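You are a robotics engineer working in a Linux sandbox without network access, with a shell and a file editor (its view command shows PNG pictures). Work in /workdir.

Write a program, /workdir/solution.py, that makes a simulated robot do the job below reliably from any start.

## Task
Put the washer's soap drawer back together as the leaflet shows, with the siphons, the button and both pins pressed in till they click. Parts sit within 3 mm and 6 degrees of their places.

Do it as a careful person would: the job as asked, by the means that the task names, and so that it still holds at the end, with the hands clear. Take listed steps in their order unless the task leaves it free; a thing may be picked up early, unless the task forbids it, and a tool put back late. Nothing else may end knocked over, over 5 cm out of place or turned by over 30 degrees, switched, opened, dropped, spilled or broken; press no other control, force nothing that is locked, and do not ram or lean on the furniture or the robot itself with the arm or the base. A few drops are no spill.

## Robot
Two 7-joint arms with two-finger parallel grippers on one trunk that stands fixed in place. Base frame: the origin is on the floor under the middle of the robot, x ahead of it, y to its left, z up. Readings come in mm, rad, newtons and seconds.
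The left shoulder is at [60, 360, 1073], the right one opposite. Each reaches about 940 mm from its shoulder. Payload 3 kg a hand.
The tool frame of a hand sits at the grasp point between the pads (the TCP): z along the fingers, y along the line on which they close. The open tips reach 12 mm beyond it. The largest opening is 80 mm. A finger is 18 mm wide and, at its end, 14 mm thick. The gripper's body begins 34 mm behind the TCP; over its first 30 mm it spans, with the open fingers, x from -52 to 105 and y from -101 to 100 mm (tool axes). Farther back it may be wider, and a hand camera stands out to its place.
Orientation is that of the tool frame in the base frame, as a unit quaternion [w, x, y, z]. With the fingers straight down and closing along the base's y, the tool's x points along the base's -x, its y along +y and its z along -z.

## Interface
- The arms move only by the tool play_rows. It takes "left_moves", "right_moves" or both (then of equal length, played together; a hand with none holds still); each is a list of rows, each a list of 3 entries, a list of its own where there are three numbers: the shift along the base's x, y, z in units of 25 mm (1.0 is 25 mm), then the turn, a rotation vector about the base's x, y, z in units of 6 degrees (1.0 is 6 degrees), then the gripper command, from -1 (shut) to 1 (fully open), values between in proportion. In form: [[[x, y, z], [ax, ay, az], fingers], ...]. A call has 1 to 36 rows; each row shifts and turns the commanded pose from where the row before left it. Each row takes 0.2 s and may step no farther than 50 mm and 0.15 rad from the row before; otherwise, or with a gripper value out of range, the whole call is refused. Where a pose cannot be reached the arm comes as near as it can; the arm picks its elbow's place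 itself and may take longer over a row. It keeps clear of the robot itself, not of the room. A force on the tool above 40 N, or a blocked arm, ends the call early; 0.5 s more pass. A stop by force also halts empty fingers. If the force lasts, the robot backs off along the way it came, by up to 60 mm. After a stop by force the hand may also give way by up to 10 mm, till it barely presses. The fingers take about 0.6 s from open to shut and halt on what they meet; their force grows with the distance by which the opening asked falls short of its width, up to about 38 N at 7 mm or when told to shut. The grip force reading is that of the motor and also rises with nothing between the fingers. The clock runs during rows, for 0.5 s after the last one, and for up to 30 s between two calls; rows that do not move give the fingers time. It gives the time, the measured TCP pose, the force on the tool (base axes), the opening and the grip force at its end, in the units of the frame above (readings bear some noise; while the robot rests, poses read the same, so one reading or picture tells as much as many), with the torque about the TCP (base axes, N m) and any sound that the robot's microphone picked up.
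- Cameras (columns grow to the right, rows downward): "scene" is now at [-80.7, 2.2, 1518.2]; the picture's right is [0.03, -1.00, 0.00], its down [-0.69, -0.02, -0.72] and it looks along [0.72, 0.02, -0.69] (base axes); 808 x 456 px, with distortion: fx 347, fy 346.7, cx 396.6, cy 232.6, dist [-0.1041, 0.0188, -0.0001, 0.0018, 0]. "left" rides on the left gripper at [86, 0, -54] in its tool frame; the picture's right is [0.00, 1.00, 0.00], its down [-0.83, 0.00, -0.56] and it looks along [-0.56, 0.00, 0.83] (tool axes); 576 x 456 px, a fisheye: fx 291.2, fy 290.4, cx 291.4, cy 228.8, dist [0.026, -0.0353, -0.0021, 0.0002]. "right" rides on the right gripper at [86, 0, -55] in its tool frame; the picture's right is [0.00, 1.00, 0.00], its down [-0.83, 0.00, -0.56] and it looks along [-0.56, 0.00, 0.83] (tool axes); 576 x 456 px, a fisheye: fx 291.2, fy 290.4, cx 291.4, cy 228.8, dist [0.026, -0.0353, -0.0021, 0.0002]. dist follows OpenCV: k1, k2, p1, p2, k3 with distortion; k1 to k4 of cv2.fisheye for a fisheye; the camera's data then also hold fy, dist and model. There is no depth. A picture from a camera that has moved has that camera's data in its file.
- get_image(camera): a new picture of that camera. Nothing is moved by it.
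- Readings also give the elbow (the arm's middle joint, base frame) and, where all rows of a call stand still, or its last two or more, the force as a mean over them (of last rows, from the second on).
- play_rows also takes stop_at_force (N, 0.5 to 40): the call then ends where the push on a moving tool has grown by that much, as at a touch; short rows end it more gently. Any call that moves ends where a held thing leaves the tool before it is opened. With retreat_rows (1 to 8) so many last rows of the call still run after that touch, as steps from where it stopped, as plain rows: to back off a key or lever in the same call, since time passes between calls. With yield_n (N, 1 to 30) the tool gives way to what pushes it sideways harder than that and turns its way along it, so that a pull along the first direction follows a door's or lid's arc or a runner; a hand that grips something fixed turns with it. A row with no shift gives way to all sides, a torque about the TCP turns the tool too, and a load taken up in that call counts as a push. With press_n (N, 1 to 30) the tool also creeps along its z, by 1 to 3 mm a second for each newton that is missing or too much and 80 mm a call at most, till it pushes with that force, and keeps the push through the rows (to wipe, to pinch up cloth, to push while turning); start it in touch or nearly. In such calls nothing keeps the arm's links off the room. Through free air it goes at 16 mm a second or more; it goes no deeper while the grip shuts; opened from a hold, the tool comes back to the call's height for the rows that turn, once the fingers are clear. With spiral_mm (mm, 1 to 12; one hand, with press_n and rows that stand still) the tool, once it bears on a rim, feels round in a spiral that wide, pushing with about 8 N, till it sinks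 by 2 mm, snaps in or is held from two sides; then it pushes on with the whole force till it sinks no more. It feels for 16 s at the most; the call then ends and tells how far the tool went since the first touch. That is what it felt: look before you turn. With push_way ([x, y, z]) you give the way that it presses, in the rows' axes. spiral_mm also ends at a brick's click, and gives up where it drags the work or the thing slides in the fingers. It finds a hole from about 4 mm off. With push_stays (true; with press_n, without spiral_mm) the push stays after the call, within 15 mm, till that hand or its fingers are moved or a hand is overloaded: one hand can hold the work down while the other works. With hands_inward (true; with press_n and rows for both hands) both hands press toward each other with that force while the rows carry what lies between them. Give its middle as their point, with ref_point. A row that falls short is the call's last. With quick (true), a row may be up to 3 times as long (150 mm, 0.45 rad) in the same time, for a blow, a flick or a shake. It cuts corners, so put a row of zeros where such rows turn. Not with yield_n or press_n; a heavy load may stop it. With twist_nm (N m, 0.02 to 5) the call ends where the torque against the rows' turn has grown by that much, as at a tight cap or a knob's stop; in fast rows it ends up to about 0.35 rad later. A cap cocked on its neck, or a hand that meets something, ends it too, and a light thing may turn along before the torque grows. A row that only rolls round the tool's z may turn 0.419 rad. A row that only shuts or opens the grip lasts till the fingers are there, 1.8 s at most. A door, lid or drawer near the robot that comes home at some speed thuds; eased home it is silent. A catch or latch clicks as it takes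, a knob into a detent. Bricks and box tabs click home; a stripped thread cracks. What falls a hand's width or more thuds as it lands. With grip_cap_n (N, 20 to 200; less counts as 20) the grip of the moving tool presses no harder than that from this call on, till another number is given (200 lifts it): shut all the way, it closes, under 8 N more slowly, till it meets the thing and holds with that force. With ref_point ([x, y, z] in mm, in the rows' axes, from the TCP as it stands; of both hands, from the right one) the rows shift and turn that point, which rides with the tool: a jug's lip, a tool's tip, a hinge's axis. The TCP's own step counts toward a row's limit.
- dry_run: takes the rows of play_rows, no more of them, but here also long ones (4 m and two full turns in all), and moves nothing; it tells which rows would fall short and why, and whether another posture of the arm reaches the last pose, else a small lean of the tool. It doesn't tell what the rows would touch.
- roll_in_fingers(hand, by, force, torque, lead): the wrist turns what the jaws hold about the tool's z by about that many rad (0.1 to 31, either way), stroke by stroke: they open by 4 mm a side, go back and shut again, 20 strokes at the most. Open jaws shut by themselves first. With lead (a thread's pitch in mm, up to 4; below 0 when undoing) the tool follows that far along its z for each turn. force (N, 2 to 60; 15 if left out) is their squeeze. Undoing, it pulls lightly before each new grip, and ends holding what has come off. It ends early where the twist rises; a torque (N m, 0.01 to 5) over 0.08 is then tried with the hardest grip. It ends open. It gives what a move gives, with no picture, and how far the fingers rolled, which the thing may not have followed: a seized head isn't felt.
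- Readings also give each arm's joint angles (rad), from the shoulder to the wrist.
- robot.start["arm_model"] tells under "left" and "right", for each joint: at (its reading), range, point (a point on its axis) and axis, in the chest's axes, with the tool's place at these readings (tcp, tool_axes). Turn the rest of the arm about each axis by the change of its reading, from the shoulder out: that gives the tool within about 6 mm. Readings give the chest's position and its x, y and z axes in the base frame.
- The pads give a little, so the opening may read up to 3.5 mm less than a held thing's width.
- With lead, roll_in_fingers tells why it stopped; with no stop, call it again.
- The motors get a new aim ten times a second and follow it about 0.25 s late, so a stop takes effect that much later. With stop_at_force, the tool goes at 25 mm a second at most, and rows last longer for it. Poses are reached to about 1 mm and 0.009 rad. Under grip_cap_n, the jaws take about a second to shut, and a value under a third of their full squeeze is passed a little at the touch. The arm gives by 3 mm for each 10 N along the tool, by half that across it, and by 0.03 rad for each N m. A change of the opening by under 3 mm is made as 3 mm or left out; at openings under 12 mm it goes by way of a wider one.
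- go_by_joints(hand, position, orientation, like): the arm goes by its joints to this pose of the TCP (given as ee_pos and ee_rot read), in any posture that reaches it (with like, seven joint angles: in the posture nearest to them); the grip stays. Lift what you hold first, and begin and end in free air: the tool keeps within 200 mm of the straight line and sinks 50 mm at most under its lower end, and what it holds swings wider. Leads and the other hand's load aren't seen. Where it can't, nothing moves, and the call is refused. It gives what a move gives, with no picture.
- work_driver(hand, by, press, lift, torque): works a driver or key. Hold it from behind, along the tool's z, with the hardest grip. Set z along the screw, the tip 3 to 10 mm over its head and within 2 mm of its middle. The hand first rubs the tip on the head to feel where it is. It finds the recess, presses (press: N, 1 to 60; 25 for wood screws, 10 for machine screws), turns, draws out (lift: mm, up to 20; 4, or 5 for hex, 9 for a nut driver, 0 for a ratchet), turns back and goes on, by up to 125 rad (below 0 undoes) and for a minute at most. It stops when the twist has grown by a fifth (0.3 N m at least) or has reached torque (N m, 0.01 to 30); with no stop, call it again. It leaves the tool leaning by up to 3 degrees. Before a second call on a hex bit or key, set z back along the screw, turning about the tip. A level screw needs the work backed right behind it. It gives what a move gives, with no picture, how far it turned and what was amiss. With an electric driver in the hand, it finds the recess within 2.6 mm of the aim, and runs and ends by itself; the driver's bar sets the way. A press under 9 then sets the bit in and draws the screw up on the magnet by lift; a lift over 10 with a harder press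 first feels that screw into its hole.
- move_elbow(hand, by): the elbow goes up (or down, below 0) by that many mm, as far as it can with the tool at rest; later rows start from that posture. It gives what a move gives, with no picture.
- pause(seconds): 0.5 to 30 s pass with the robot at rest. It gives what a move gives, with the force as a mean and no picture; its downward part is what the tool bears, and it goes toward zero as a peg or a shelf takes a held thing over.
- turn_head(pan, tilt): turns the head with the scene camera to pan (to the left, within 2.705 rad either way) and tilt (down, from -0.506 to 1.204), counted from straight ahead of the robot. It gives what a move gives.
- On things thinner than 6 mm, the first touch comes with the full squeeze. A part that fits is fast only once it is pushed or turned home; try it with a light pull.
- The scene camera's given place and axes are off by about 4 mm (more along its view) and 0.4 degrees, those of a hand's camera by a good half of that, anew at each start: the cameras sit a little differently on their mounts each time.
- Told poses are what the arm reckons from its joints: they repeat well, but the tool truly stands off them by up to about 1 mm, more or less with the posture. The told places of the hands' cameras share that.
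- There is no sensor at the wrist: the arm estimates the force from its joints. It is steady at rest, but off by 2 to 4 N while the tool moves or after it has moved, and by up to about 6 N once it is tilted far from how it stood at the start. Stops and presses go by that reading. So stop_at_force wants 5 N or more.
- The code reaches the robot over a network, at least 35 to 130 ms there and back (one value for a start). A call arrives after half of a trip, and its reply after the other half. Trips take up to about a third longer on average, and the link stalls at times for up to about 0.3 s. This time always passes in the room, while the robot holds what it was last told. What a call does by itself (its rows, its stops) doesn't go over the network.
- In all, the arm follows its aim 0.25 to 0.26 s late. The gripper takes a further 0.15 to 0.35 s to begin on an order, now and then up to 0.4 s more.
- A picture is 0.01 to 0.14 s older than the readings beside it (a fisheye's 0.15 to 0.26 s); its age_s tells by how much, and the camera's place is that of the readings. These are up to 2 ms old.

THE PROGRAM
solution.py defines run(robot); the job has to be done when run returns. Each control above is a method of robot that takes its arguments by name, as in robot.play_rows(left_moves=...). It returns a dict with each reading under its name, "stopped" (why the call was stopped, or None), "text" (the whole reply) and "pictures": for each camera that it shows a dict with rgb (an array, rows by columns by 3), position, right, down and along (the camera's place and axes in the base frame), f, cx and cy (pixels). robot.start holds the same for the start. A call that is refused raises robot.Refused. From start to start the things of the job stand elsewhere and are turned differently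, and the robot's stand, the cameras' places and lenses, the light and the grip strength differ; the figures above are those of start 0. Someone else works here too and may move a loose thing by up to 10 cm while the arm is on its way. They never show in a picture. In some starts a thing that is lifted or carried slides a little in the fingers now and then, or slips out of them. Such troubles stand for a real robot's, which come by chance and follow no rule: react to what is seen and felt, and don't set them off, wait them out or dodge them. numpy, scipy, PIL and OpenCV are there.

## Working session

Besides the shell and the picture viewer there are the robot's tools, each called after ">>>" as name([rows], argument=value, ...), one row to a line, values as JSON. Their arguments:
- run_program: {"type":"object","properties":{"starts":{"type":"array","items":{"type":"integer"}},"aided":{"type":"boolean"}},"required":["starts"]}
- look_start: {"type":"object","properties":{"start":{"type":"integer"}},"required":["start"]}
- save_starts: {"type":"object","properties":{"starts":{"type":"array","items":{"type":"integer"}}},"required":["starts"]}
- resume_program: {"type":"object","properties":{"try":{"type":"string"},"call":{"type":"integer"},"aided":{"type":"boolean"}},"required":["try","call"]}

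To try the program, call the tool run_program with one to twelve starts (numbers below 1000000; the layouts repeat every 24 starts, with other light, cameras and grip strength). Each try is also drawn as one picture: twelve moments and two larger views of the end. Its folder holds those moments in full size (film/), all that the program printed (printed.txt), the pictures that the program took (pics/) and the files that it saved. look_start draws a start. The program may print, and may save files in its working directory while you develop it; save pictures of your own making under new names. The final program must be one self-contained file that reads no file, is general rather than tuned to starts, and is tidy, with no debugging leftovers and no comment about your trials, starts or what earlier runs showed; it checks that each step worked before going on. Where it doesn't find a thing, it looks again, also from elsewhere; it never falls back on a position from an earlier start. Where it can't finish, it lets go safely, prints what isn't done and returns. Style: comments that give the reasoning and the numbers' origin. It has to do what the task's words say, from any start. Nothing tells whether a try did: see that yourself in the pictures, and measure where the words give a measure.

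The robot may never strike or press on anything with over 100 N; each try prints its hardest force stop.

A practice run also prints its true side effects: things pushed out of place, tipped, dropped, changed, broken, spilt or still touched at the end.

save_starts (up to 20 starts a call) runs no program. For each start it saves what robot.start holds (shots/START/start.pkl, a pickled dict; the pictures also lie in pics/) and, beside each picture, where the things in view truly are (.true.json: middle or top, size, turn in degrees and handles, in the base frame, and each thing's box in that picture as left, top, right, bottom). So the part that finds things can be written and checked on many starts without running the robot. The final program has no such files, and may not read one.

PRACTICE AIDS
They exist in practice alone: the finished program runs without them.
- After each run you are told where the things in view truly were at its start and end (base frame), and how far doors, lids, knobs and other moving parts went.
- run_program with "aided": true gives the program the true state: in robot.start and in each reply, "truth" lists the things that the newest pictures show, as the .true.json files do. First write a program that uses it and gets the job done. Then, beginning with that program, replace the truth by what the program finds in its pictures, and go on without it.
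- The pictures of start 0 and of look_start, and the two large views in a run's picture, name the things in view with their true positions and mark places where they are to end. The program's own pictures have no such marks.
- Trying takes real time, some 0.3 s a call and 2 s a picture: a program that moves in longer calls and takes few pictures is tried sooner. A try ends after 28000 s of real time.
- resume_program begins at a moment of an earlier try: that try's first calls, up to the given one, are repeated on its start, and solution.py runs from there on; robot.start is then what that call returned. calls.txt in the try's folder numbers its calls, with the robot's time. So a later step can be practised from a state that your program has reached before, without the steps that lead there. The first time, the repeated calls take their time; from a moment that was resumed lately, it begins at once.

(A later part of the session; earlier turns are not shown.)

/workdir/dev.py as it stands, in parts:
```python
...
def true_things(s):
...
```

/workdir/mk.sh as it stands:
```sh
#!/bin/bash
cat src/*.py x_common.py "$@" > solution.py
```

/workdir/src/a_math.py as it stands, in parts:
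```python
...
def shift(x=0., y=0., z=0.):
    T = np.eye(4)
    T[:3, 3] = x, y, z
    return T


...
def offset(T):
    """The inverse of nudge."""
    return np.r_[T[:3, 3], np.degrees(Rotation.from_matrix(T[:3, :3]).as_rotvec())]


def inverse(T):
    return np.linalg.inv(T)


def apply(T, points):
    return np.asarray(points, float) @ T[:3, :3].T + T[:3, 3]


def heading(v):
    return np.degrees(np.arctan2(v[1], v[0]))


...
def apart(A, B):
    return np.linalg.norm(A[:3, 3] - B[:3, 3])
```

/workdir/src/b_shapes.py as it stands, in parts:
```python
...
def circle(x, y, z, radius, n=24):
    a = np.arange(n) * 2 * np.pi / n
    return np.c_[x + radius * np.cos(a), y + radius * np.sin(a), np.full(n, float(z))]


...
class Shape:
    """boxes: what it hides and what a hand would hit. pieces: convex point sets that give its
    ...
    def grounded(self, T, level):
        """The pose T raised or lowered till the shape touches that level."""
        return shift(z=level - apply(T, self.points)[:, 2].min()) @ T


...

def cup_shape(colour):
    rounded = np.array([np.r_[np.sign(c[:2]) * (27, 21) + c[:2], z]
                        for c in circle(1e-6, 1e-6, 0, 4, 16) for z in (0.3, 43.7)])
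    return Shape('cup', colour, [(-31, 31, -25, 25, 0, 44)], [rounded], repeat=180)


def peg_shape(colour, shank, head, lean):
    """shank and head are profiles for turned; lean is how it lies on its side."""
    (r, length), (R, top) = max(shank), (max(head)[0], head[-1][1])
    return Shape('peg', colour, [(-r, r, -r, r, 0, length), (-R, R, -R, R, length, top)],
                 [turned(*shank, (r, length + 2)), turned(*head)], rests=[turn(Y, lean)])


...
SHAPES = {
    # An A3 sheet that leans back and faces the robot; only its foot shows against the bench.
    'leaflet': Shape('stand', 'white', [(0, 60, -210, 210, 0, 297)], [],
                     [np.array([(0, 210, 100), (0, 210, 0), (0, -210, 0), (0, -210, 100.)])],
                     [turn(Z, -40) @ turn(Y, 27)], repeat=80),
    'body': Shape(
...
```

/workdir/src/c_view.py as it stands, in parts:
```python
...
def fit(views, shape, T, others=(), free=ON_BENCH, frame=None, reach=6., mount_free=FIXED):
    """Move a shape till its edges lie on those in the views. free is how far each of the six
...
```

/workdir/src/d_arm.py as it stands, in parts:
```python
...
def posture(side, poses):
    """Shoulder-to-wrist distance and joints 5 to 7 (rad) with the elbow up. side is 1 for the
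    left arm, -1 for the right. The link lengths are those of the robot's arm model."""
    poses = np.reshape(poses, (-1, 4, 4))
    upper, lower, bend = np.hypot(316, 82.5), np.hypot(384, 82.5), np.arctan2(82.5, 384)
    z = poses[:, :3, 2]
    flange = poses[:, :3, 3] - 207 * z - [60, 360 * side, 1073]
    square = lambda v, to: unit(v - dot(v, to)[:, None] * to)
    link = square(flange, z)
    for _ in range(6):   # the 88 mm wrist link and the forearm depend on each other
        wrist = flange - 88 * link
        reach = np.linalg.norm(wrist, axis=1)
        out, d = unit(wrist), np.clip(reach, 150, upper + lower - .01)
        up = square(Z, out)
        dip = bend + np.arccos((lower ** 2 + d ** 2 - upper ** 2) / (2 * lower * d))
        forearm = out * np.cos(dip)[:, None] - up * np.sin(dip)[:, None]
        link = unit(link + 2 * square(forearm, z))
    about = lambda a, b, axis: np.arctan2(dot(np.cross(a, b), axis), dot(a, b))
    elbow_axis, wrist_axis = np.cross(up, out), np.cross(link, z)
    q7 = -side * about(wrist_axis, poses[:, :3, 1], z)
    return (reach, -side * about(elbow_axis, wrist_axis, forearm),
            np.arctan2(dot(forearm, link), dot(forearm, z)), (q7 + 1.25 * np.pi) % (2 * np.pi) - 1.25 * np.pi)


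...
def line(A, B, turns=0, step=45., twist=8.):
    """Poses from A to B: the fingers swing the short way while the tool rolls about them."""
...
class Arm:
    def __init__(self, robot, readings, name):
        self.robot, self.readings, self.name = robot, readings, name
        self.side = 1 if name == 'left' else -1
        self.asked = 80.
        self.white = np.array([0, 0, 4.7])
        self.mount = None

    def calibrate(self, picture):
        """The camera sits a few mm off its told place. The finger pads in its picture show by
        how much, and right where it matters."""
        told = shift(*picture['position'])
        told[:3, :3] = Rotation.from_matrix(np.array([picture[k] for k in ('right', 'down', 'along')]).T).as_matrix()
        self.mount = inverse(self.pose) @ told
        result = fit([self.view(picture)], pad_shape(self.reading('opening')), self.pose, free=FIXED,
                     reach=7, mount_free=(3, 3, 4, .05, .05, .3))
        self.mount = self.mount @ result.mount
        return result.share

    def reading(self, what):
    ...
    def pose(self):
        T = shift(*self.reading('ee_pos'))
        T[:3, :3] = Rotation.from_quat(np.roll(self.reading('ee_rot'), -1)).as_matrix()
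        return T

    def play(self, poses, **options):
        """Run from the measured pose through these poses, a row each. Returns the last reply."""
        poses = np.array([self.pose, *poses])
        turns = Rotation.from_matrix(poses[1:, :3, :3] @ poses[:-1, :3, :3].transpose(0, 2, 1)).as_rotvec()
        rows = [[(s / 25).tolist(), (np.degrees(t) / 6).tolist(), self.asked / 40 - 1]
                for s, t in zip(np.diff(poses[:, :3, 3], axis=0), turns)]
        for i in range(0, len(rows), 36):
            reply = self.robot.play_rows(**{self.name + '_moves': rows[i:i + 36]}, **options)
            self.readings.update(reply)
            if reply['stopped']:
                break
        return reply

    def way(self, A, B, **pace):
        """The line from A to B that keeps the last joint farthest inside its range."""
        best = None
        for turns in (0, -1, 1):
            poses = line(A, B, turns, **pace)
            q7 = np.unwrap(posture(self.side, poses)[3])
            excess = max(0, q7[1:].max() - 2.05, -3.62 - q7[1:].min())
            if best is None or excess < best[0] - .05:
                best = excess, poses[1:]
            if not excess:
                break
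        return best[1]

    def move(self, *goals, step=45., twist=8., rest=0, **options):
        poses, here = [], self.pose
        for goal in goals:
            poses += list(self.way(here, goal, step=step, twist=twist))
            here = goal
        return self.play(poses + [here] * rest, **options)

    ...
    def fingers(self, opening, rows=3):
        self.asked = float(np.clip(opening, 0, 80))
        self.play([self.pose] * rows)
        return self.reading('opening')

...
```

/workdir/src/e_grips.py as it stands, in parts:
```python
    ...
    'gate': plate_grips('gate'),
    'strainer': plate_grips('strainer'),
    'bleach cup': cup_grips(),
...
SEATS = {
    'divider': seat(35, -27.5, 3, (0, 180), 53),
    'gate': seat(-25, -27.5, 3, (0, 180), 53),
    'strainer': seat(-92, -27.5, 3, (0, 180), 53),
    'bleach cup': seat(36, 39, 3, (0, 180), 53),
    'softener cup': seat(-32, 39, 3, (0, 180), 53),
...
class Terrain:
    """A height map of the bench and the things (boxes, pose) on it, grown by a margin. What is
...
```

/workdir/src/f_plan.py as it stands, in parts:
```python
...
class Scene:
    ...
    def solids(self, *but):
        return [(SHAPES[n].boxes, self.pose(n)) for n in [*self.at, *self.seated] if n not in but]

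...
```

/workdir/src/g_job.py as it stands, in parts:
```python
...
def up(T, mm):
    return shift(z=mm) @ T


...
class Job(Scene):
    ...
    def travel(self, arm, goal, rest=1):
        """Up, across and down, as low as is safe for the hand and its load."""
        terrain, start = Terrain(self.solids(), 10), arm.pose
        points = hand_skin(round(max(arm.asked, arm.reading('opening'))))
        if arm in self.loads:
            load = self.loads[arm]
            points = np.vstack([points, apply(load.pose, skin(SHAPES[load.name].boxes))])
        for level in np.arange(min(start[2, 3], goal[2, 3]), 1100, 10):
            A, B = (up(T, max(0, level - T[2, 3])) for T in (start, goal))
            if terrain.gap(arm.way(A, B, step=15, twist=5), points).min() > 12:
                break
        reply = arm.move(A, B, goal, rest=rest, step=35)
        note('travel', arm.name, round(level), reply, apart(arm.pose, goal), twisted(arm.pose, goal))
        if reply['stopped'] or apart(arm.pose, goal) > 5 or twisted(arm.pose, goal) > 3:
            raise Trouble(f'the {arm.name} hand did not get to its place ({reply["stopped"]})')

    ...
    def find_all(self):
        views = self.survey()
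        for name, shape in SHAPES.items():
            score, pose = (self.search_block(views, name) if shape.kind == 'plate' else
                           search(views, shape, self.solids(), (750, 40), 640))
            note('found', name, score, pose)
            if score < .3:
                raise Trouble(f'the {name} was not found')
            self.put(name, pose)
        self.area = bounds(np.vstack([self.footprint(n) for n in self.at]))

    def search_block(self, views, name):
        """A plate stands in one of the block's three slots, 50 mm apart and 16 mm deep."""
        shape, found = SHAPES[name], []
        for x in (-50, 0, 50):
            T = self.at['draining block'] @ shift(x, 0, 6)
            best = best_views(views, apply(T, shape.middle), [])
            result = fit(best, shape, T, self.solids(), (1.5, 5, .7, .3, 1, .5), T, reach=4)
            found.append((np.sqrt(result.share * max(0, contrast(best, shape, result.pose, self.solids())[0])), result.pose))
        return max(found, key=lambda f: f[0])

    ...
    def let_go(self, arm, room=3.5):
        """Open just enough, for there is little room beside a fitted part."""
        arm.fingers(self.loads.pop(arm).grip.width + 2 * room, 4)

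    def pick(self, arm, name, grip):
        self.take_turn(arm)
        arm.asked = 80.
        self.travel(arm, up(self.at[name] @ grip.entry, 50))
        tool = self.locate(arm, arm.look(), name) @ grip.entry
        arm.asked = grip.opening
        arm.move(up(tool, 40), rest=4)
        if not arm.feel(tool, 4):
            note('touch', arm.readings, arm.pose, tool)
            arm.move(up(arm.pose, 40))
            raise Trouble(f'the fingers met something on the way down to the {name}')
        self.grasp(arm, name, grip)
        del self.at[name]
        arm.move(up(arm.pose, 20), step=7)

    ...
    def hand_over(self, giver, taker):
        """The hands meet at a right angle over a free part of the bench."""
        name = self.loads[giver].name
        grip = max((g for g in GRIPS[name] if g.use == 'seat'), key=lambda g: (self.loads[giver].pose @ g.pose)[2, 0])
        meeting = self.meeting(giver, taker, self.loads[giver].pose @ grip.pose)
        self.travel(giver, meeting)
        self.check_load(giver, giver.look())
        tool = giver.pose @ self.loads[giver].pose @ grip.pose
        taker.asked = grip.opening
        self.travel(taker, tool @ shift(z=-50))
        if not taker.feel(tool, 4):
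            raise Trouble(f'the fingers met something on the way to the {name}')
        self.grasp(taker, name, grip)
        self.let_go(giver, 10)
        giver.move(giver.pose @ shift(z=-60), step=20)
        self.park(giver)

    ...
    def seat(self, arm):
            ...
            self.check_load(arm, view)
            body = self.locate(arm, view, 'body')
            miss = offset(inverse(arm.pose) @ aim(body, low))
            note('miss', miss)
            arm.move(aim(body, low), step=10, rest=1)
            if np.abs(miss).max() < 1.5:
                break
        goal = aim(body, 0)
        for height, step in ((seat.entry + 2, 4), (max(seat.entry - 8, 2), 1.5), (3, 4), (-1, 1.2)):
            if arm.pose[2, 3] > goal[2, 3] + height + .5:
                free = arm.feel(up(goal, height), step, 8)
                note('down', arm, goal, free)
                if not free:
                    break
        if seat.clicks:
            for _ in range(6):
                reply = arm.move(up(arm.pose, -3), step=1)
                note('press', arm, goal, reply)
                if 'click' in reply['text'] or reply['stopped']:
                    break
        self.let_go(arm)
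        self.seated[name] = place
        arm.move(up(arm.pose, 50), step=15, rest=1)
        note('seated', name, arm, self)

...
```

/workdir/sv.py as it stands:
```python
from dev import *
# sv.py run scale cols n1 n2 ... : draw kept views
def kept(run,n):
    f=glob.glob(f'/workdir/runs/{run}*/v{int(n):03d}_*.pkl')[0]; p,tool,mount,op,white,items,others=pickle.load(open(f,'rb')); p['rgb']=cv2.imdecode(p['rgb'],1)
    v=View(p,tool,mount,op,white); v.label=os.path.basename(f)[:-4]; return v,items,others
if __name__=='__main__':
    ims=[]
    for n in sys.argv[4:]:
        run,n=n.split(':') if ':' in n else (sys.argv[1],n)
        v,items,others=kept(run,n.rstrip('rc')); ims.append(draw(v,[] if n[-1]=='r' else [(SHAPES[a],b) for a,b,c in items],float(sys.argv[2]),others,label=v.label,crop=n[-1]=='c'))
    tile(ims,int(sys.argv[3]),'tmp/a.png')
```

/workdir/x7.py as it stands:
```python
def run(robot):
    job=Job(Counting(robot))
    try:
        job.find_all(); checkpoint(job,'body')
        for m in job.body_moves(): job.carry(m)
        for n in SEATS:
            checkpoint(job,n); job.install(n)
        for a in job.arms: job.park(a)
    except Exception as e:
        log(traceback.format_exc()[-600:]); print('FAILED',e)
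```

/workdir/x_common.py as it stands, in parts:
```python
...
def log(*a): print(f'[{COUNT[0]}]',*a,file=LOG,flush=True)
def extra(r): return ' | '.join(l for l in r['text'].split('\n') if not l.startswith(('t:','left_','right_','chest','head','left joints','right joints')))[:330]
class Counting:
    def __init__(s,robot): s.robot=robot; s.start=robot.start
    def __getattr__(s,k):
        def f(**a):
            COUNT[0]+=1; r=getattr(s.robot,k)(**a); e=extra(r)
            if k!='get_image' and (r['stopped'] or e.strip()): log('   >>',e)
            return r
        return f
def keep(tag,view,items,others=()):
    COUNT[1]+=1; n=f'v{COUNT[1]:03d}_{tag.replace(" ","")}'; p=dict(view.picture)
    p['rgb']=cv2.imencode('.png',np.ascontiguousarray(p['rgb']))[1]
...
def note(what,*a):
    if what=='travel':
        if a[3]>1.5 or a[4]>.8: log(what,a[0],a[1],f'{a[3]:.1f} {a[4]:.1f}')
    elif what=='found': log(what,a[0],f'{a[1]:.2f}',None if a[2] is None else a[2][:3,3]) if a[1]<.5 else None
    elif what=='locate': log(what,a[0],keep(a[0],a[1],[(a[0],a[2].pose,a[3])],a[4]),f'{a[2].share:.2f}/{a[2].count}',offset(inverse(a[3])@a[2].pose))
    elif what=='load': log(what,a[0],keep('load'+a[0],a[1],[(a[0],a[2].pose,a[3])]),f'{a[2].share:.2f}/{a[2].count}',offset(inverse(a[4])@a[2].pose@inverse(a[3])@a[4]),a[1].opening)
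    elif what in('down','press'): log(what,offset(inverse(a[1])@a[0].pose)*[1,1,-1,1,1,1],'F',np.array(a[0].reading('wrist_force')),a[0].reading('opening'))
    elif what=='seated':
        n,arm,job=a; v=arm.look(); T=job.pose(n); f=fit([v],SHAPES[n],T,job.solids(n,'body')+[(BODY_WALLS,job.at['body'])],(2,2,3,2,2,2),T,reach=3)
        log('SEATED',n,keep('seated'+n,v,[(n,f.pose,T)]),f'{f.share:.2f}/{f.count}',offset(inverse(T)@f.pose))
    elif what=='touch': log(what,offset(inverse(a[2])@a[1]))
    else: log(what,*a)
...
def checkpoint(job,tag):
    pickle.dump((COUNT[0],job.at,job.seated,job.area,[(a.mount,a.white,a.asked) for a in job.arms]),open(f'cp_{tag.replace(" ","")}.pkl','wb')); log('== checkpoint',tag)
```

View /workdir/tmp/a.png

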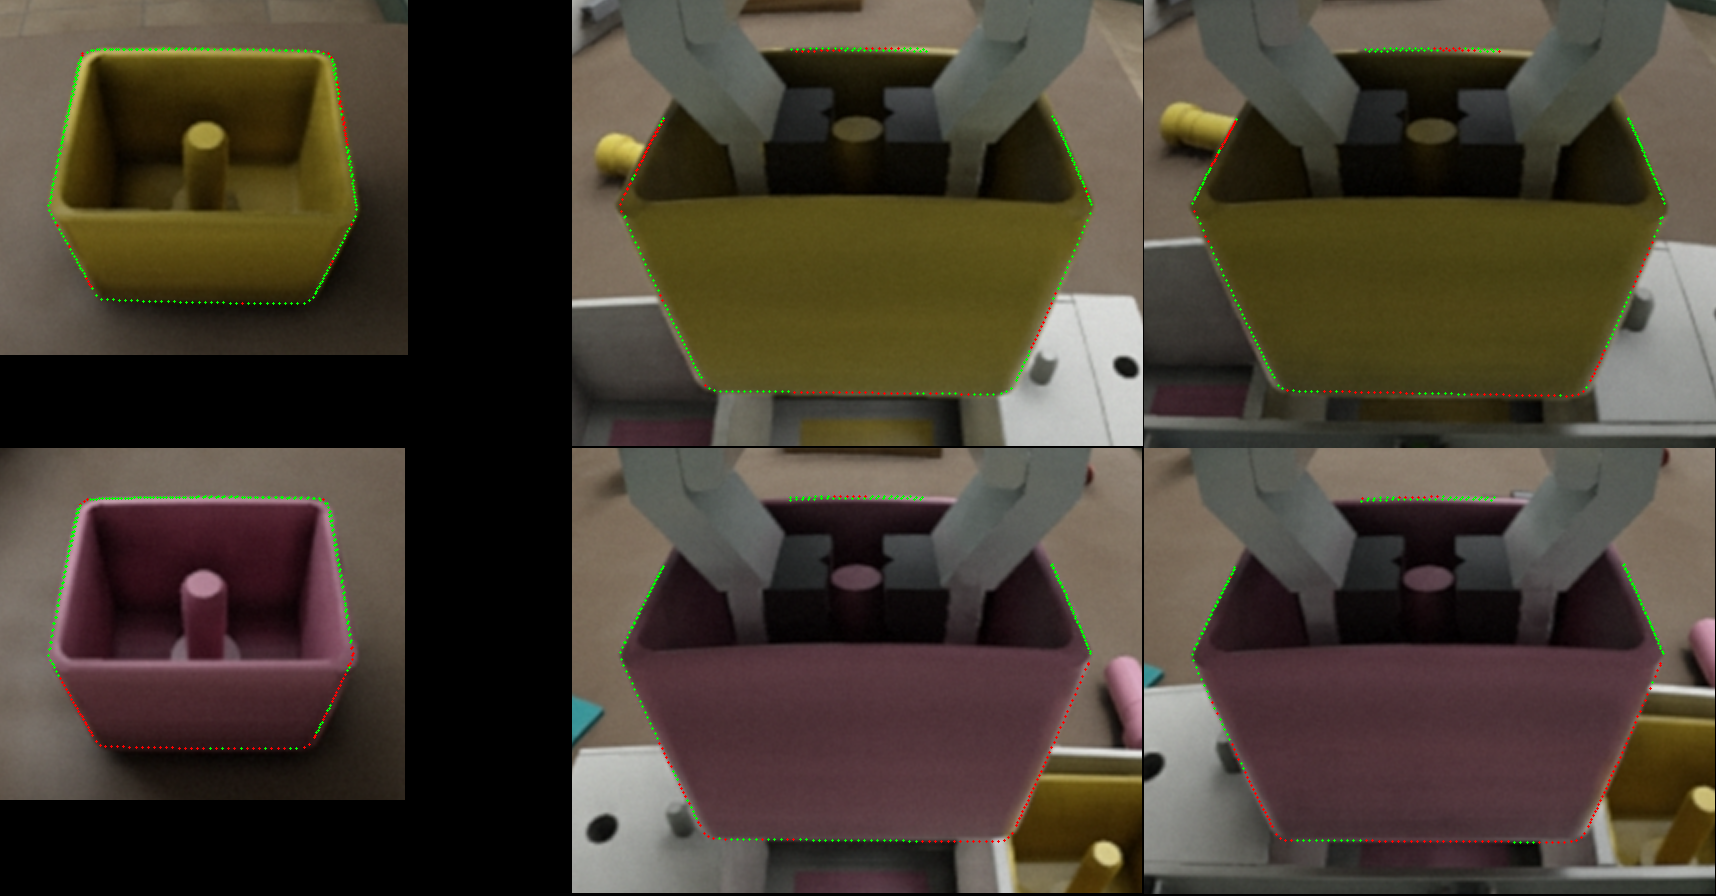

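```bash
cd /workdir && python - <<'E'
import re
s=open('src/b_shapes.py').read()
a=s.index('def cup_shape'); b=s.index('def peg_shape')
s=s[:a]+'''def cup_shape(colour):
    """A beaded rim on a wall that tapers toward the foot."""
    ring = lambda x, y, z, r: [c + np.sign(c) * (x - r, y - r, 0) for c in circle(1e-6, 1e-6, z, r, 16)]
    return Shape('cup', colour, [(-31, 31, -25, 25, 0, 44)],
                 [np.array(ring(30.6, 24.2, 44, 1.5) + ring(31.2, 24.8, 43.4, 1.5) + ring(31.2, 24.8, 42.5, 1.5)),
                  np.array(ring(31.6, 25.4, 43, 4.3) + ring(29.8, 24, 0, 4.3))], repeat=180)


'''+s[b:]
open('src/b_shapes.py','w').write(s)
E
cat > t21.py <<'E'
from sv import *
run=sys.argv[1]
for f in sorted(glob.glob(f'runs/{run}*/v*_body.pkl')):
    n=int(os.path.basename(f)[1:4]); v,items,others=kept(run,n); T=SHAPES['body'].grounded(items[0][1],740)
    a=fit([v],SHAPES['body'],T,others,(30,30,3,0,0,30),reach=4); b=fit([v],SHAPES['body'],T,others,(30,30,0,0,0,30),reach=4); c=fit([v],SHAPES['body'],T,others,(30,30,3,1,1,30),reach=4)
    print(n,f'look {heading(-v.tool[:3,0]):5.0f} z {v.tool[2,3]:.0f}',a.pose[:3,3],f'{heading(a.pose[:3,0]):.2f} {a.share:.2f}','|',b.pose[:2,3],f'{b.share:.2f}','|',apply(c.pose,[0,0,56]),offset(inverse(v.tool)@c.pose@inverse(a.pose)@v.tool)[3:5],f'{c.share:.2f}')
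print(true_things(int(run.split('start')[1])%24)['body'])
E
python t21.py 013_start8
```

```text
3 look     6 z 889 [598.17 128.29 738.26] -174.21 0.97 | [597.87 129.17] 0.74 | [598.17 128.28 794.36] [-0.08 -0.07] 0.97
5 look     6 z 866 [598.29 128.2  737.87] -174.21 0.98 | [597.84 129.68] 0.61 | [598.3  128.2  794.01] [-0.1  -0.17] 0.98
9 look     6 z 889 [597.85 128.38 737.66] -174.30 0.96 | [596.67 129.25] 0.56 | [597.81 128.37 793.75] [-0.13 -0.13] 0.97
11 look     5 z 867 [597.96 128.6  737.95] -174.32 0.98 | [596.65 129.55] 0.59 | [597.88 128.63 793.99] [ 0.01 -0.16] 0.98
15 look     6 z 889 [597.06 128.55 737.63] -174.36 0.97 | [597.12 129.41] 0.51 | [597.01 128.5  793.53] [-0.06 -0.18] 0.97
17 look     5 z 871 [596.91 128.4  737.89] -174.20 0.98 | [596.83 129.16] 0.49 | [596.85 128.36 793.81] [-0.06 -0.15] 0.98
21 look   -84 z 860 [595.32 127.58 737.76] -173.97 0.96 | [596.5  128.91] 0.61 | [595.22 127.62 793.71] [-0.03 -0.19] 0.96
23 look   -83 z 837 [595.51 127.83 738.28] -173.87 0.87 | [596.58 129.18] 0.64 | [595.33 127.84 794.17] [-0.06 -0.22] 0.88
27 look   -84 z 860 [594.87 129.97 738.  ] -173.93 0.96 | [596.71 131.21] 0.65 | [594.96 130.   793.97] [ 0.07 -0.1 ] 0.97
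29 look   -84 z 838 [595.47 130.38 737.99] -173.93 0.89 | [597.88 132.01] 0.64 | [595.47 130.42 793.91] [ 0.01 -0.19] 0.90
34 look    96 z 877 [594.95 130.66 737.9 ] -174.24 0.76 | [596.08 128.63] 0.52 | [594.92 130.66 793.9 ] [0.05 0.02] 0.76
36 look    96 z 853 [594.91 130.89 738.13] -174.39 0.70 | [595.93 129.47] 0.49 | [595.02 130.81 794.  ] [-0.28  0.41] 0.76
41 look   -85 z 877 [594.46 137.34 737.9 ] -171.39 0.71 | [596.26 138.54] 0.49 | [594.42 137.37 793.88] [-0.01 -0.1 ] 0.71
43 look   -82 z 867 [594.8  137.82 737.78] -171.48 0.72 | [596.78 138.55] 0.43 | [594.81 137.83 793.77] [ 0.01 -0.03] 0.72
45 look   -82 z 866 [594.12 138.83 737.04] -171.16 0.74 | [596.87 139.75] 0.40 | [594.21 138.85 793.02] [ 0.07 -0.02] 0.74
47 look   -81 z 865 [594.17 138.39 737.88] -171.09 0.76 | [596.08 138.96] 0.42 | [594.21 138.47 793.82] [ 0.07 -0.22] 0.76
51 look   -81 z 842 [593.59 141.9  742.47] -172.31 0.04 | [593.71 139.44] 0.03 | [594.   141.97 798.01] [0.26 0.18] 0.04
{'name': 'soap drawer body', 'centre': [594.0, 128.0, 772.0], 'size': [237.0, 136.0, 64.0], 'yaw': -174.0, 'tilt': 0, 'foot_top_z': [740.0, 804.0], 'box': [400, 79, 548, 275]}
```

```bash
cd /workdir && python - <<'E'
s=open('src/d_arm.py').read()
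s=s.replace("""        self.asked = 80.
        self.white""","""        self.aim, self.asked = self.pose, 80.   # the commanded pose and opening
        self.white""")
a=s.index('    def play(self'); b=s.index('    def way(self')
s=s[:a]+'''    def play(self, poses, **options):
        """Run from the commanded pose through these poses, a row each. Returns the last reply."""
        for i in range(0, len(poses), 36):
            path = np.array([self.aim, *poses[i:i + 36]])
            turns = Rotation.from_matrix(path[1:, :3, :3] @ path[:-1, :3, :3].transpose(0, 2, 1)).as_rotvec()
            rows = [[(s / 25).tolist(), (np.degrees(t) / 6).tolist(), self.asked / 40 - 1]
                    for s, t in zip(np.diff(path[:, :3, 3], axis=0), turns)]
            reply = self.robot.play_rows(**{self.name + '_moves': rows}, **options)
            self.readings.update(reply)
            self.aim = path[-1]
            if reply['stopped']:   # the reply says where that leaves the commanded pose
                self.aim = self.pose
                if "row's line" in reply['text']:
                    fine = np.vstack([line(A, B, step=.1) for A, B in zip(path, path[1:])])
                    self.aim = min(fine, key=lambda T: apart(T, self.aim))
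                break
        return reply

'''+s[b:]
s=s.replace("poses, here = [], self.pose","poses, here = [], self.aim")
s=s.replace("self.play([self.pose] * rows)","self.play([self.aim] * rows)")
open('src/d_arm.py','w').write(s)
s=open('src/e_grips.py').read()
for n in ('divider','gate','strainer'): s=s.replace(", -27.5, 3, (0, 180), 53)",", -27.5, 4, (0, 180), 52)")
s=s.replace("39, 3, (0, 180), 53)","39, 4, (0, 180), 52)")
open('src/e_grips.py','w').write(s)
s=open('src/g_job.py').read()
s=s.replace("start = Terrain(self.solids(), 10), arm.pose","start = Terrain(self.solids(), 10), arm.aim")
s=s.replace("up(arm.pose,","up(arm.aim,").replace("giver.move(giver.pose @","giver.move(giver.aim @")
s=s.replace("""        for x in (-50, 0, 50):
            T = self.at['draining block'] @ shift(x, 0, 6)
""","""        for x in (-50, 0, 50):
            T = self.at['draining block'] @ shift(x, 0, 6)
            if any(apart(T, other) < 15 and SHAPES[n].kind == 'plate' for n, other in self.at.items()):
                continue
""").replace("if score < .3:","if score < (.1 if shape.kind == 'plate' else .3):")
s=s.replace("(3, 4), (-1, 1.2))","(3, 4), (-2, 1.2))")
s=s.replace("""            for _ in range(6):
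                reply = arm.move(up(arm.aim, -3), step=1)""","""            for _ in range(10):
                reply = arm.move(up(arm.aim, -1.5), step=1, rest=2)""")
s=s.replace("""        self.let_go(arm)
        self.seated""","""            arm.move(up(arm.aim, arm.pose[2, 3] - arm.aim[2, 3]), step=4)
        self.let_go(arm)
        self.seated""")
open('src/g_job.py','w').write(s)
s=open('x_common.py').read()
s=s.replace("""def extra(r): return ' | '.join(l for l in r['text'].split('\\n') if not l.startswith(('t:',""","""def extra(r): return ' | '.join(l for l in r['text'].replace('the force on the tool changed by as much as was asked; the commanded pose now lies on the row\\'s line, as far along as the tool got','felt').split('\\n') if not l.startswith(('stops so far','t:',""")
s=s.replace("""            return r
        return f""","""            for t in r.get('truth') or []:
                k=t['name']; c=np.array(t['centre']); old=TRUE.setdefault(k,[]); d=[np.linalg.norm(o-c) for o in old]
                if d and min(d)>4 and not(k=='locking pin' and len(old)<2) and k!=HELD[0]: log('   TRUTH moved',k,old[int(np.argmin(d))],'->',c,t['yaw'],t['tilt'])
                if k=='locking pin' and len(old)<2 and not(d and min(d)<4) or not d: old.append(c)
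                else: old[int(np.argmin(d))]=c
            return r
        return f""").replace("class Counting:","TRUE={}; HELD=[None]\nTN={'body':'soap drawer body','front':'drawer front','cover':'cup cover','divider':'prewash divider','gate':'gel gate','button':'release button','first pin':'locking pin','second pin':'locking pin'}\nclass Counting:")
s=s.replace("    if what=='travel':","    if what=='grasp': HELD[0]=TN.get(a[0],a[0])\n    if what=='travel':")
s=s.replace("""log('SEATED',n,keep('seated'+n,v,[(n,f.pose,T)]),f'{f.share:.2f}/{f.count}',offset(inverse(T)@f.pose))""","""log('SEATED',n,keep('seated'+n,v,[(n,f.pose,T)]),f'{f.share:.2f}/{f.count}',offset(inverse(T)@f.pose),'true',[apply(inverse(job.at['body']),c) for c in TRUE.get(TN.get(n,n),[])])""")
s=s.replace("[(a.mount,a.white,a.asked) for a","[(a.mount,a.white,a.asked,a.aim) for a")
open('x_common.py','w').write(s)
E
./mk.sh x7.py; python -c "import solution"
```

```text
(no output)
```

>>> run_program(starts=[8,20,3], aided=true)

```text
start 8: the program ran to its end; ended at 0 s after 0 calls; force stops 0; side effects: none; picture: runs/014_start8/film.png
truly, at the start (base frame, mm): soap drawer body middle [594.0, 128.0, 772.0], turned -174.0 degrees; strainer middle [724.0, 355.0, 778.0], turned -87.0 degrees; gel gate middle [726.0, 305.0, 779.0], turned -87.0 degrees; prewash divider middle [722.0, 405.0, 778.0], turned -87.0 degrees; softener cup middle [584.0, 319.0, 762.0], turned -64.0 degrees; bleach cup middle [491.0, 420.0, 762.0], turned -94.0 degrees; cup cover middle [812.0, 78.0, 749.0], turned -110.0 degrees; drawer front middle [852.0, -335.0, 775.0], turned 169.0 degrees; softener siphon middle [522.0, -12.0, 751.0], turned -85.0 degrees; bleach siphon middle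 [697.0, -71.0, 751.0], turned 162.0 degrees; release button middle [498.0, -304.0, 751.0], turned -100.0 degrees; locking pin middle [639.0, -408.0, 748.0], turned -88.0 degrees; locking pin middle [618.0, -161.0, 748.0], turned 109.0 degrees; draining block middle [724.0, 355.0, 751.0], turned -87.0 degrees; pin holder middle [680.0, -350.0, 752.0], turned -90.0 degrees
truly, at the end (base frame, mm): soap drawer body middle [594.0, 128.0, 772.0], turned -174.0 degrees; strainer middle [724.0, 355.0, 778.0], turned -87.0 degrees; gel gate middle [726.0, 305.0, 779.0], turned -87.0 degrees; prewash divider middle [722.0, 405.0, 778.0], turned -87.0 degrees; softener cup middle [584.0, 319.0, 762.0], turned -64.0 degrees; bleach cup middle [491.0, 420.0, 762.0], turned -94.0 degrees; cup cover middle [812.0, 78.0, 749.0], turned -110.0 degrees; drawer front middle [852.0, -335.0, 775.0], turned 169.0 degrees; softener siphon middle [522.0, -12.0, 751.0], turned -85.0 degrees; bleach siphon middle [697.0, -71.0, 751.0], turned 162.0 degrees; release button middle [498.0, -304.0, 751.0], turned -100.0 degrees; locking pin middle [639.0, -408.0, 748.0], turned -88.0 degrees; locking pin middle [618.0, -161.0, 748.0], turned 109.0 degrees; draining block middle [724.0, 355.0, 751.0], turned -87.0 degrees; pin holder middle [680.0, -350.0, 752.0], turned -90.0 degrees
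FAILED cannot access local variable 'k' where it is not associated with a value

start 20: the program ran to its end; ended at 0 s after 0 calls; force stops 0; side effects: none; picture: runs/014_start20/film.png
truly, at the start (base frame, mm): soap drawer body middle [675.0, 107.0, 772.0], turned 81.0 degrees; strainer middle [667.0, 338.0, 778.0], turned -96.0 degrees; gel gate middle [662.0, 288.0, 779.0], turned -96.0 degrees; prewash divider middle [673.0, 387.0, 778.0], turned -96.0 degrees; softener cup middle [882.0, 318.0, 762.0], turned -54.0 degrees; bleach cup middle [629.0, 498.0, 762.0], turned 130.0 degrees; cup cover middle [491.0, 315.0, 749.0], turned 69.0 degrees; drawer front middle [592.0, -145.0, 775.0], turned -45.0 degrees; softener siphon middle [669.0, -377.0, 751.0], turned 41.0 degrees; bleach siphon middle [541.0, 17.0, 751.0], turned -72.0 degrees; release button middle [779.0, -119.0, 751.0], turned 72.0 degrees; locking pin middle [841.0, -338.0, 748.0], turned 3.0 degrees; locking pin middle [553.0, -326.0, 748.0], turned -179.0 degrees; draining block middle [667.0, 338.0, 751.0], turned -96.0 degrees; pin holder middle [680.0, -300.0, 752.0], turned -90.0 degrees
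truly, at the end (base frame, mm): soap drawer body middle [675.0, 107.0, 772.0], turned 81.0 degrees; strainer middle [667.0, 338.0, 778.0], turned -96.0 degrees; gel gate middle [662.0, 288.0, 779.0], turned -96.0 degrees; prewash divider middle [673.0, 387.0, 778.0], turned -96.0 degrees; softener cup middle [882.0, 318.0, 762.0], turned -54.0 degrees; bleach cup middle [629.0, 498.0, 762.0], turned 130.0 degrees; cup cover middle [491.0, 315.0, 749.0], turned 69.0 degrees; drawer front middle [592.0, -145.0, 775.0], turned -45.0 degrees; softener siphon middle [669.0, -377.0, 751.0], turned 41.0 degrees; bleach siphon middle [541.0, 17.0, 751.0], turned -72.0 degrees; release button middle [779.0, -119.0, 751.0], turned 72.0 degrees; locking pin middle [841.0, -338.0, 748.0], turned 3.0 degrees; locking pin middle [553.0, -326.0, 748.0], turned -179.0 degrees; draining block middle [667.0, 338.0, 751.0], turned -96.0 degrees; pin holder middle [680.0, -300.0, 752.0], turned -90.0 degrees
FAILED cannot access local variable 'k' where it is not associated with a value

start 3: the program ran to its end; ended at 0 s after 0 calls; force stops 0; side effects: none; picture: runs/014_start3/film.png
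truly, at the start (base frame, mm): soap drawer body middle [660.0, 189.0, 772.0], turned 82.0 degrees; strainer middle [638.0, 425.0, 778.0], turned -91.0 degrees; gel gate middle [637.0, 375.0, 779.0], turned -91.0 degrees; prewash divider middle [639.0, 475.0, 778.0], turned -91.0 degrees; softener cup middle [547.0, 591.0, 762.0], turned 140.0 degrees; bleach cup middle [502.0, 344.0, 762.0], turned 4.0 degrees; cup cover middle [498.0, 196.0, 749.0], turned -78.0 degrees; drawer front middle [789.0, -24.0, 775.0], turned 178.0 degrees; softener siphon middle [506.0, -5.0, 751.0], turned 84.0 degrees; bleach siphon middle [621.0, 10.0, 751.0], turned -72.0 degrees; release button middle [685.0, -315.0, 751.0], turned -24.0 degrees; locking pin middle [736.0, -175.0, 748.0], turned -104.0 degrees; locking pin middle [683.0, -43.0, 748.0], turned -95.0 degrees; draining block middle [638.0, 425.0, 751.0], turned -91.0 degrees; pin holder middle [680.0, -250.0, 752.0], turned -90.0 degrees; leaflet middle [955.0, 50.0, 873.0], turned -92.0 degrees
truly, at the end (base frame, mm): soap drawer body middle [660.0, 189.0, 772.0], turned 82.0 degrees; strainer middle [638.0, 425.0, 778.0], turned -91.0 degrees; gel gate middle [637.0, 375.0, 779.0], turned -91.0 degrees; prewash divider middle [639.0, 475.0, 778.0], turned -91.0 degrees; softener cup middle [547.0, 591.0, 762.0], turned 140.0 degrees; bleach cup middle [502.0, 344.0, 762.0], turned 4.0 degrees; cup cover middle [498.0, 196.0, 749.0], turned -78.0 degrees; drawer front middle [789.0, -24.0, 775.0], turned 178.0 degrees; softener siphon middle [506.0, -5.0, 751.0], turned 84.0 degrees; bleach siphon middle [621.0, 10.0, 751.0], turned -72.0 degrees; release button middle [685.0, -315.0, 751.0], turned -24.0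 degrees; locking pin middle [736.0, -175.0, 748.0], turned -104.0 degrees; locking pin middle [683.0, -43.0, 748.0], turned -95.0 degrees; draining block middle [638.0, 425.0, 751.0], turned -91.0 degrees; pin holder middle [680.0, -250.0, 752.0], turned -90.0 degrees; leaflet middle [955.0, 50.0, 873.0], turned -92.0 degrees
FAILED cannot access local variable 'k' where it is not associated with a value
```

```bash
cd /workdir && sed -i 's/def __getattr__(s,k):/def __getattr__(s,what):/; s/r=getattr(s.robot,k)/r=getattr(s.robot,what)/; s/if k!=.get_image. and/if what!="get_image" and/' x_common.py && ./mk.sh x7.py; python -c "import solution"; python -m pyflakes solution.py 2>&1 | head -3
```

```text
python3.13: No module named pyflakes
```

>>> run_program(starts=[8,20,3], aided=true)

```text
start 8: the program ran to its end; ended at 269 s after 159 calls; force stops 0; side effects: none; picture: runs/015_start8/film.png
truly, at the start (base frame, mm): soap drawer body middle [594.0, 128.0, 772.0], turned -174.0 degrees; strainer middle [724.0, 355.0, 778.0], turned -87.0 degrees; gel gate middle [726.0, 305.0, 779.0], turned -87.0 degrees; prewash divider middle [722.0, 405.0, 778.0], turned -87.0 degrees; softener cup middle [584.0, 319.0, 762.0], turned -64.0 degrees; bleach cup middle [491.0, 420.0, 762.0], turned -94.0 degrees; cup cover middle [812.0, 78.0, 749.0], turned -110.0 degrees; drawer front middle [852.0, -335.0, 775.0], turned 169.0 degrees; softener siphon middle [522.0, -12.0, 751.0], turned -85.0 degrees; bleach siphon middle [697.0, -71.0, 751.0], turned 162.0 degrees; release button middle [498.0, -304.0, 751.0], turned -100.0 degrees; locking pin middle [639.0, -408.0, 748.0], turned -88.0 degrees; locking pin middle [618.0, -161.0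, 748.0], turned 109.0 degrees; draining block middle [724.0, 355.0, 751.0], turned -87.0 degrees; pin holder middle [680.0, -350.0, 752.0], turned -90.0 degrees
truly, at the end (base frame, mm): soap drawer body middle [591.0, 132.0, 772.0], turned -174.0 degrees; strainer middle [683.0, 170.0, 776.0], turned -174.0 degrees; gel gate middle [617.0, 163.0, 777.0], turned -174.0 degrees; prewash divider middle [557.0, 156.0, 777.0], turned -174.0 degrees; softener cup middle [631.0, 97.0, 766.0], turned 6.0 degrees; bleach cup middle [563.0, 89.0, 766.0], turned 6.0 degrees; cup cover middle [812.0, 78.0, 749.0], turned -110.0 degrees; drawer front middle [852.0, -335.0, 775.0], turned 169.0 degrees; softener siphon middle [522.0, -12.0, 751.0], turned -85.0 degrees; bleach siphon middle [563.0, 89.0, 781.0], turned 97.0 degrees; release button middle [498.0, -304.0, 751.0], turned -100.0 degrees; locking pin middle [639.0, -408.0, 748.0], turned -88.0 degrees; locking pin middle [618.0, -161.0, 748.0], turned 109.0 degrees; pin holder middle [680.0, -350.0, 752.0], turned -90.0 degrees; draining block middle [724.0, 355.0, 751.0], turned -87.0 degrees
FAILED the fingers met something on the way down to the softener siphon

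start 20: the program ran to its end; ended at 492 s after 287 calls; force stops 0; side effects: none; picture: runs/015_start20/film.png
truly, at the start (base frame, mm): soap drawer body middle [675.0, 107.0, 772.0], turned 81.0 degrees; strainer middle [667.0, 338.0, 778.0], turned -96.0 degrees; gel gate middle [662.0, 288.0, 779.0], turned -96.0 degrees; prewash divider middle [673.0, 387.0, 778.0], turned -96.0 degrees; softener cup middle [882.0, 318.0, 762.0], turned -54.0 degrees; bleach cup middle [629.0, 498.0, 762.0], turned 130.0 degrees; cup cover middle [491.0, 315.0, 749.0], turned 69.0 degrees; drawer front middle [592.0, -145.0, 775.0], turned -45.0 degrees; softener siphon middle [669.0, -377.0, 751.0], turned 41.0 degrees; bleach siphon middle [541.0, 17.0, 751.0], turned -72.0 degrees; release button middle [779.0, -119.0, 751.0], turned 72.0 degrees; locking pin middle [841.0, -338.0, 748.0], turned 3.0 degrees; locking pin middle [553.0, -326.0, 748.0], turned -179.0 degrees; draining block middle [667.0, 338.0, 751.0], turned -96.0 degrees; pin holder middle [680.0, -300.0, 752.0], turned -90.0 degrees
truly, at the end (base frame, mm): soap drawer body middle [672.0, 109.0, 772.0], turned 81.0 degrees; strainer middle [684.0, 10.0, 776.0], turned 81.0 degrees; gel gate middle [695.0, 76.0, 777.0], turned 81.0 degrees; prewash divider middle [705.0, 136.0, 777.0], turned 81.0 degrees; softener cup middle [628.0, 81.0, 766.0], turned 81.0 degrees; bleach cup middle [639.0, 147.0, 766.0], turned -99.0 degrees; cup cover middle [633.0, 114.0, 804.0], turned 81.0 degrees; drawer front middle [592.0, -145.0, 775.0], turned -45.0 degrees; softener siphon middle [627.0, 81.0, 782.0], turned 2.0 degrees; bleach siphon middle [639.0, 147.0, 781.0],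 turned -2.0 degrees; release button middle [618.0, 14.0, 794.0], turned -111.0 degrees; locking pin middle [841.0, -338.0, 748.0], turned 3.0 degrees; locking pin middle [553.0, -326.0, 748.0], turned -179.0 degrees; pin holder middle [680.0, -300.0, 752.0], turned -90.0 degrees; leaflet middle [968.0, 20.0, 873.0], turned -93.0 degrees; draining block middle [667.0, 338.0, 751.0], turned -96.0 degrees
FAILED the left hand did not get to its place (None)

start 3: the program ran to its end; ended at 213 s after 118 calls; force stops 0; side effects: sd cup0 is still touched; picture: runs/015_start3/film.png
truly, at the start (base frame, mm): soap drawer body middle [660.0, 189.0, 772.0], turned 82.0 degrees; strainer middle [638.0, 425.0, 778.0], turned -91.0 degrees; gel gate middle [637.0, 375.0, 779.0], turned -91.0 degrees; prewash divider middle [639.0, 475.0, 778.0], turned -91.0 degrees; softener cup middle [547.0, 591.0, 762.0], turned 140.0 degrees; bleach cup middle [502.0, 344.0, 762.0], turned 4.0 degrees; cup cover middle [498.0, 196.0, 749.0], turned -78.0 degrees; drawer front middle [789.0, -24.0, 775.0], turned 178.0 degrees; softener siphon middle [506.0, -5.0, 751.0], turned 84.0 degrees; bleach siphon middle [621.0, 10.0, 751.0], turned -72.0 degrees; release button middle [685.0, -315.0, 751.0], turned -24.0 degrees; locking pin middle [736.0, -175.0, 748.0], turned -104.0 degrees; locking pin middle [683.0, -43.0, 748.0], turned -95.0 degrees; draining block middle [638.0, 425.0, 751.0], turned -91.0 degrees; pin holder middle [680.0, -250.0, 752.0], turned -90.0 degrees; leaflet middle [955.0, 50.0, 873.0], turned -92.0 degrees
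truly, at the end (base frame, mm): soap drawer body middle [699.0, 213.0, 772.0], turned -175.0 degrees; strainer middle [792.0, 249.0, 776.0], turned -175.0 degrees; gel gate middle [726.0, 243.0, 777.0], turned -175.0 degrees; prewash divider middle [666.0, 238.0, 777.0], turned -175.0 degrees; softener cup middle [737.0, 202.0, 846.0], turned -176.0 degrees; bleach cup middle [671.0, 172.0, 802.0], turned -175.0 degrees; cup cover middle [498.0, 196.0, 749.0], turned -78.0 degrees; drawer front middle [789.0, -24.0, 775.0], turned 178.0 degrees; softener siphon middle [506.0, -5.0, 751.0], turned 84.0 degrees; bleach siphon middle [621.0, 10.0, 751.0], turned -72.0 degrees; release button middle [685.0, -315.0, 751.0], turned -24.0 degrees; locking pin middle [736.0, -175.0, 748.0], turned -104.0 degrees; locking pin middle [683.0, -43.0, 748.0], turned -95.0 degrees; leaflet middle [955.0, 50.0, 873.0], turned -92.0 degrees; draining block middle [638.0, 425.0, 751.0], turned -91.0 degrees
FAILED the body is not where it was
```

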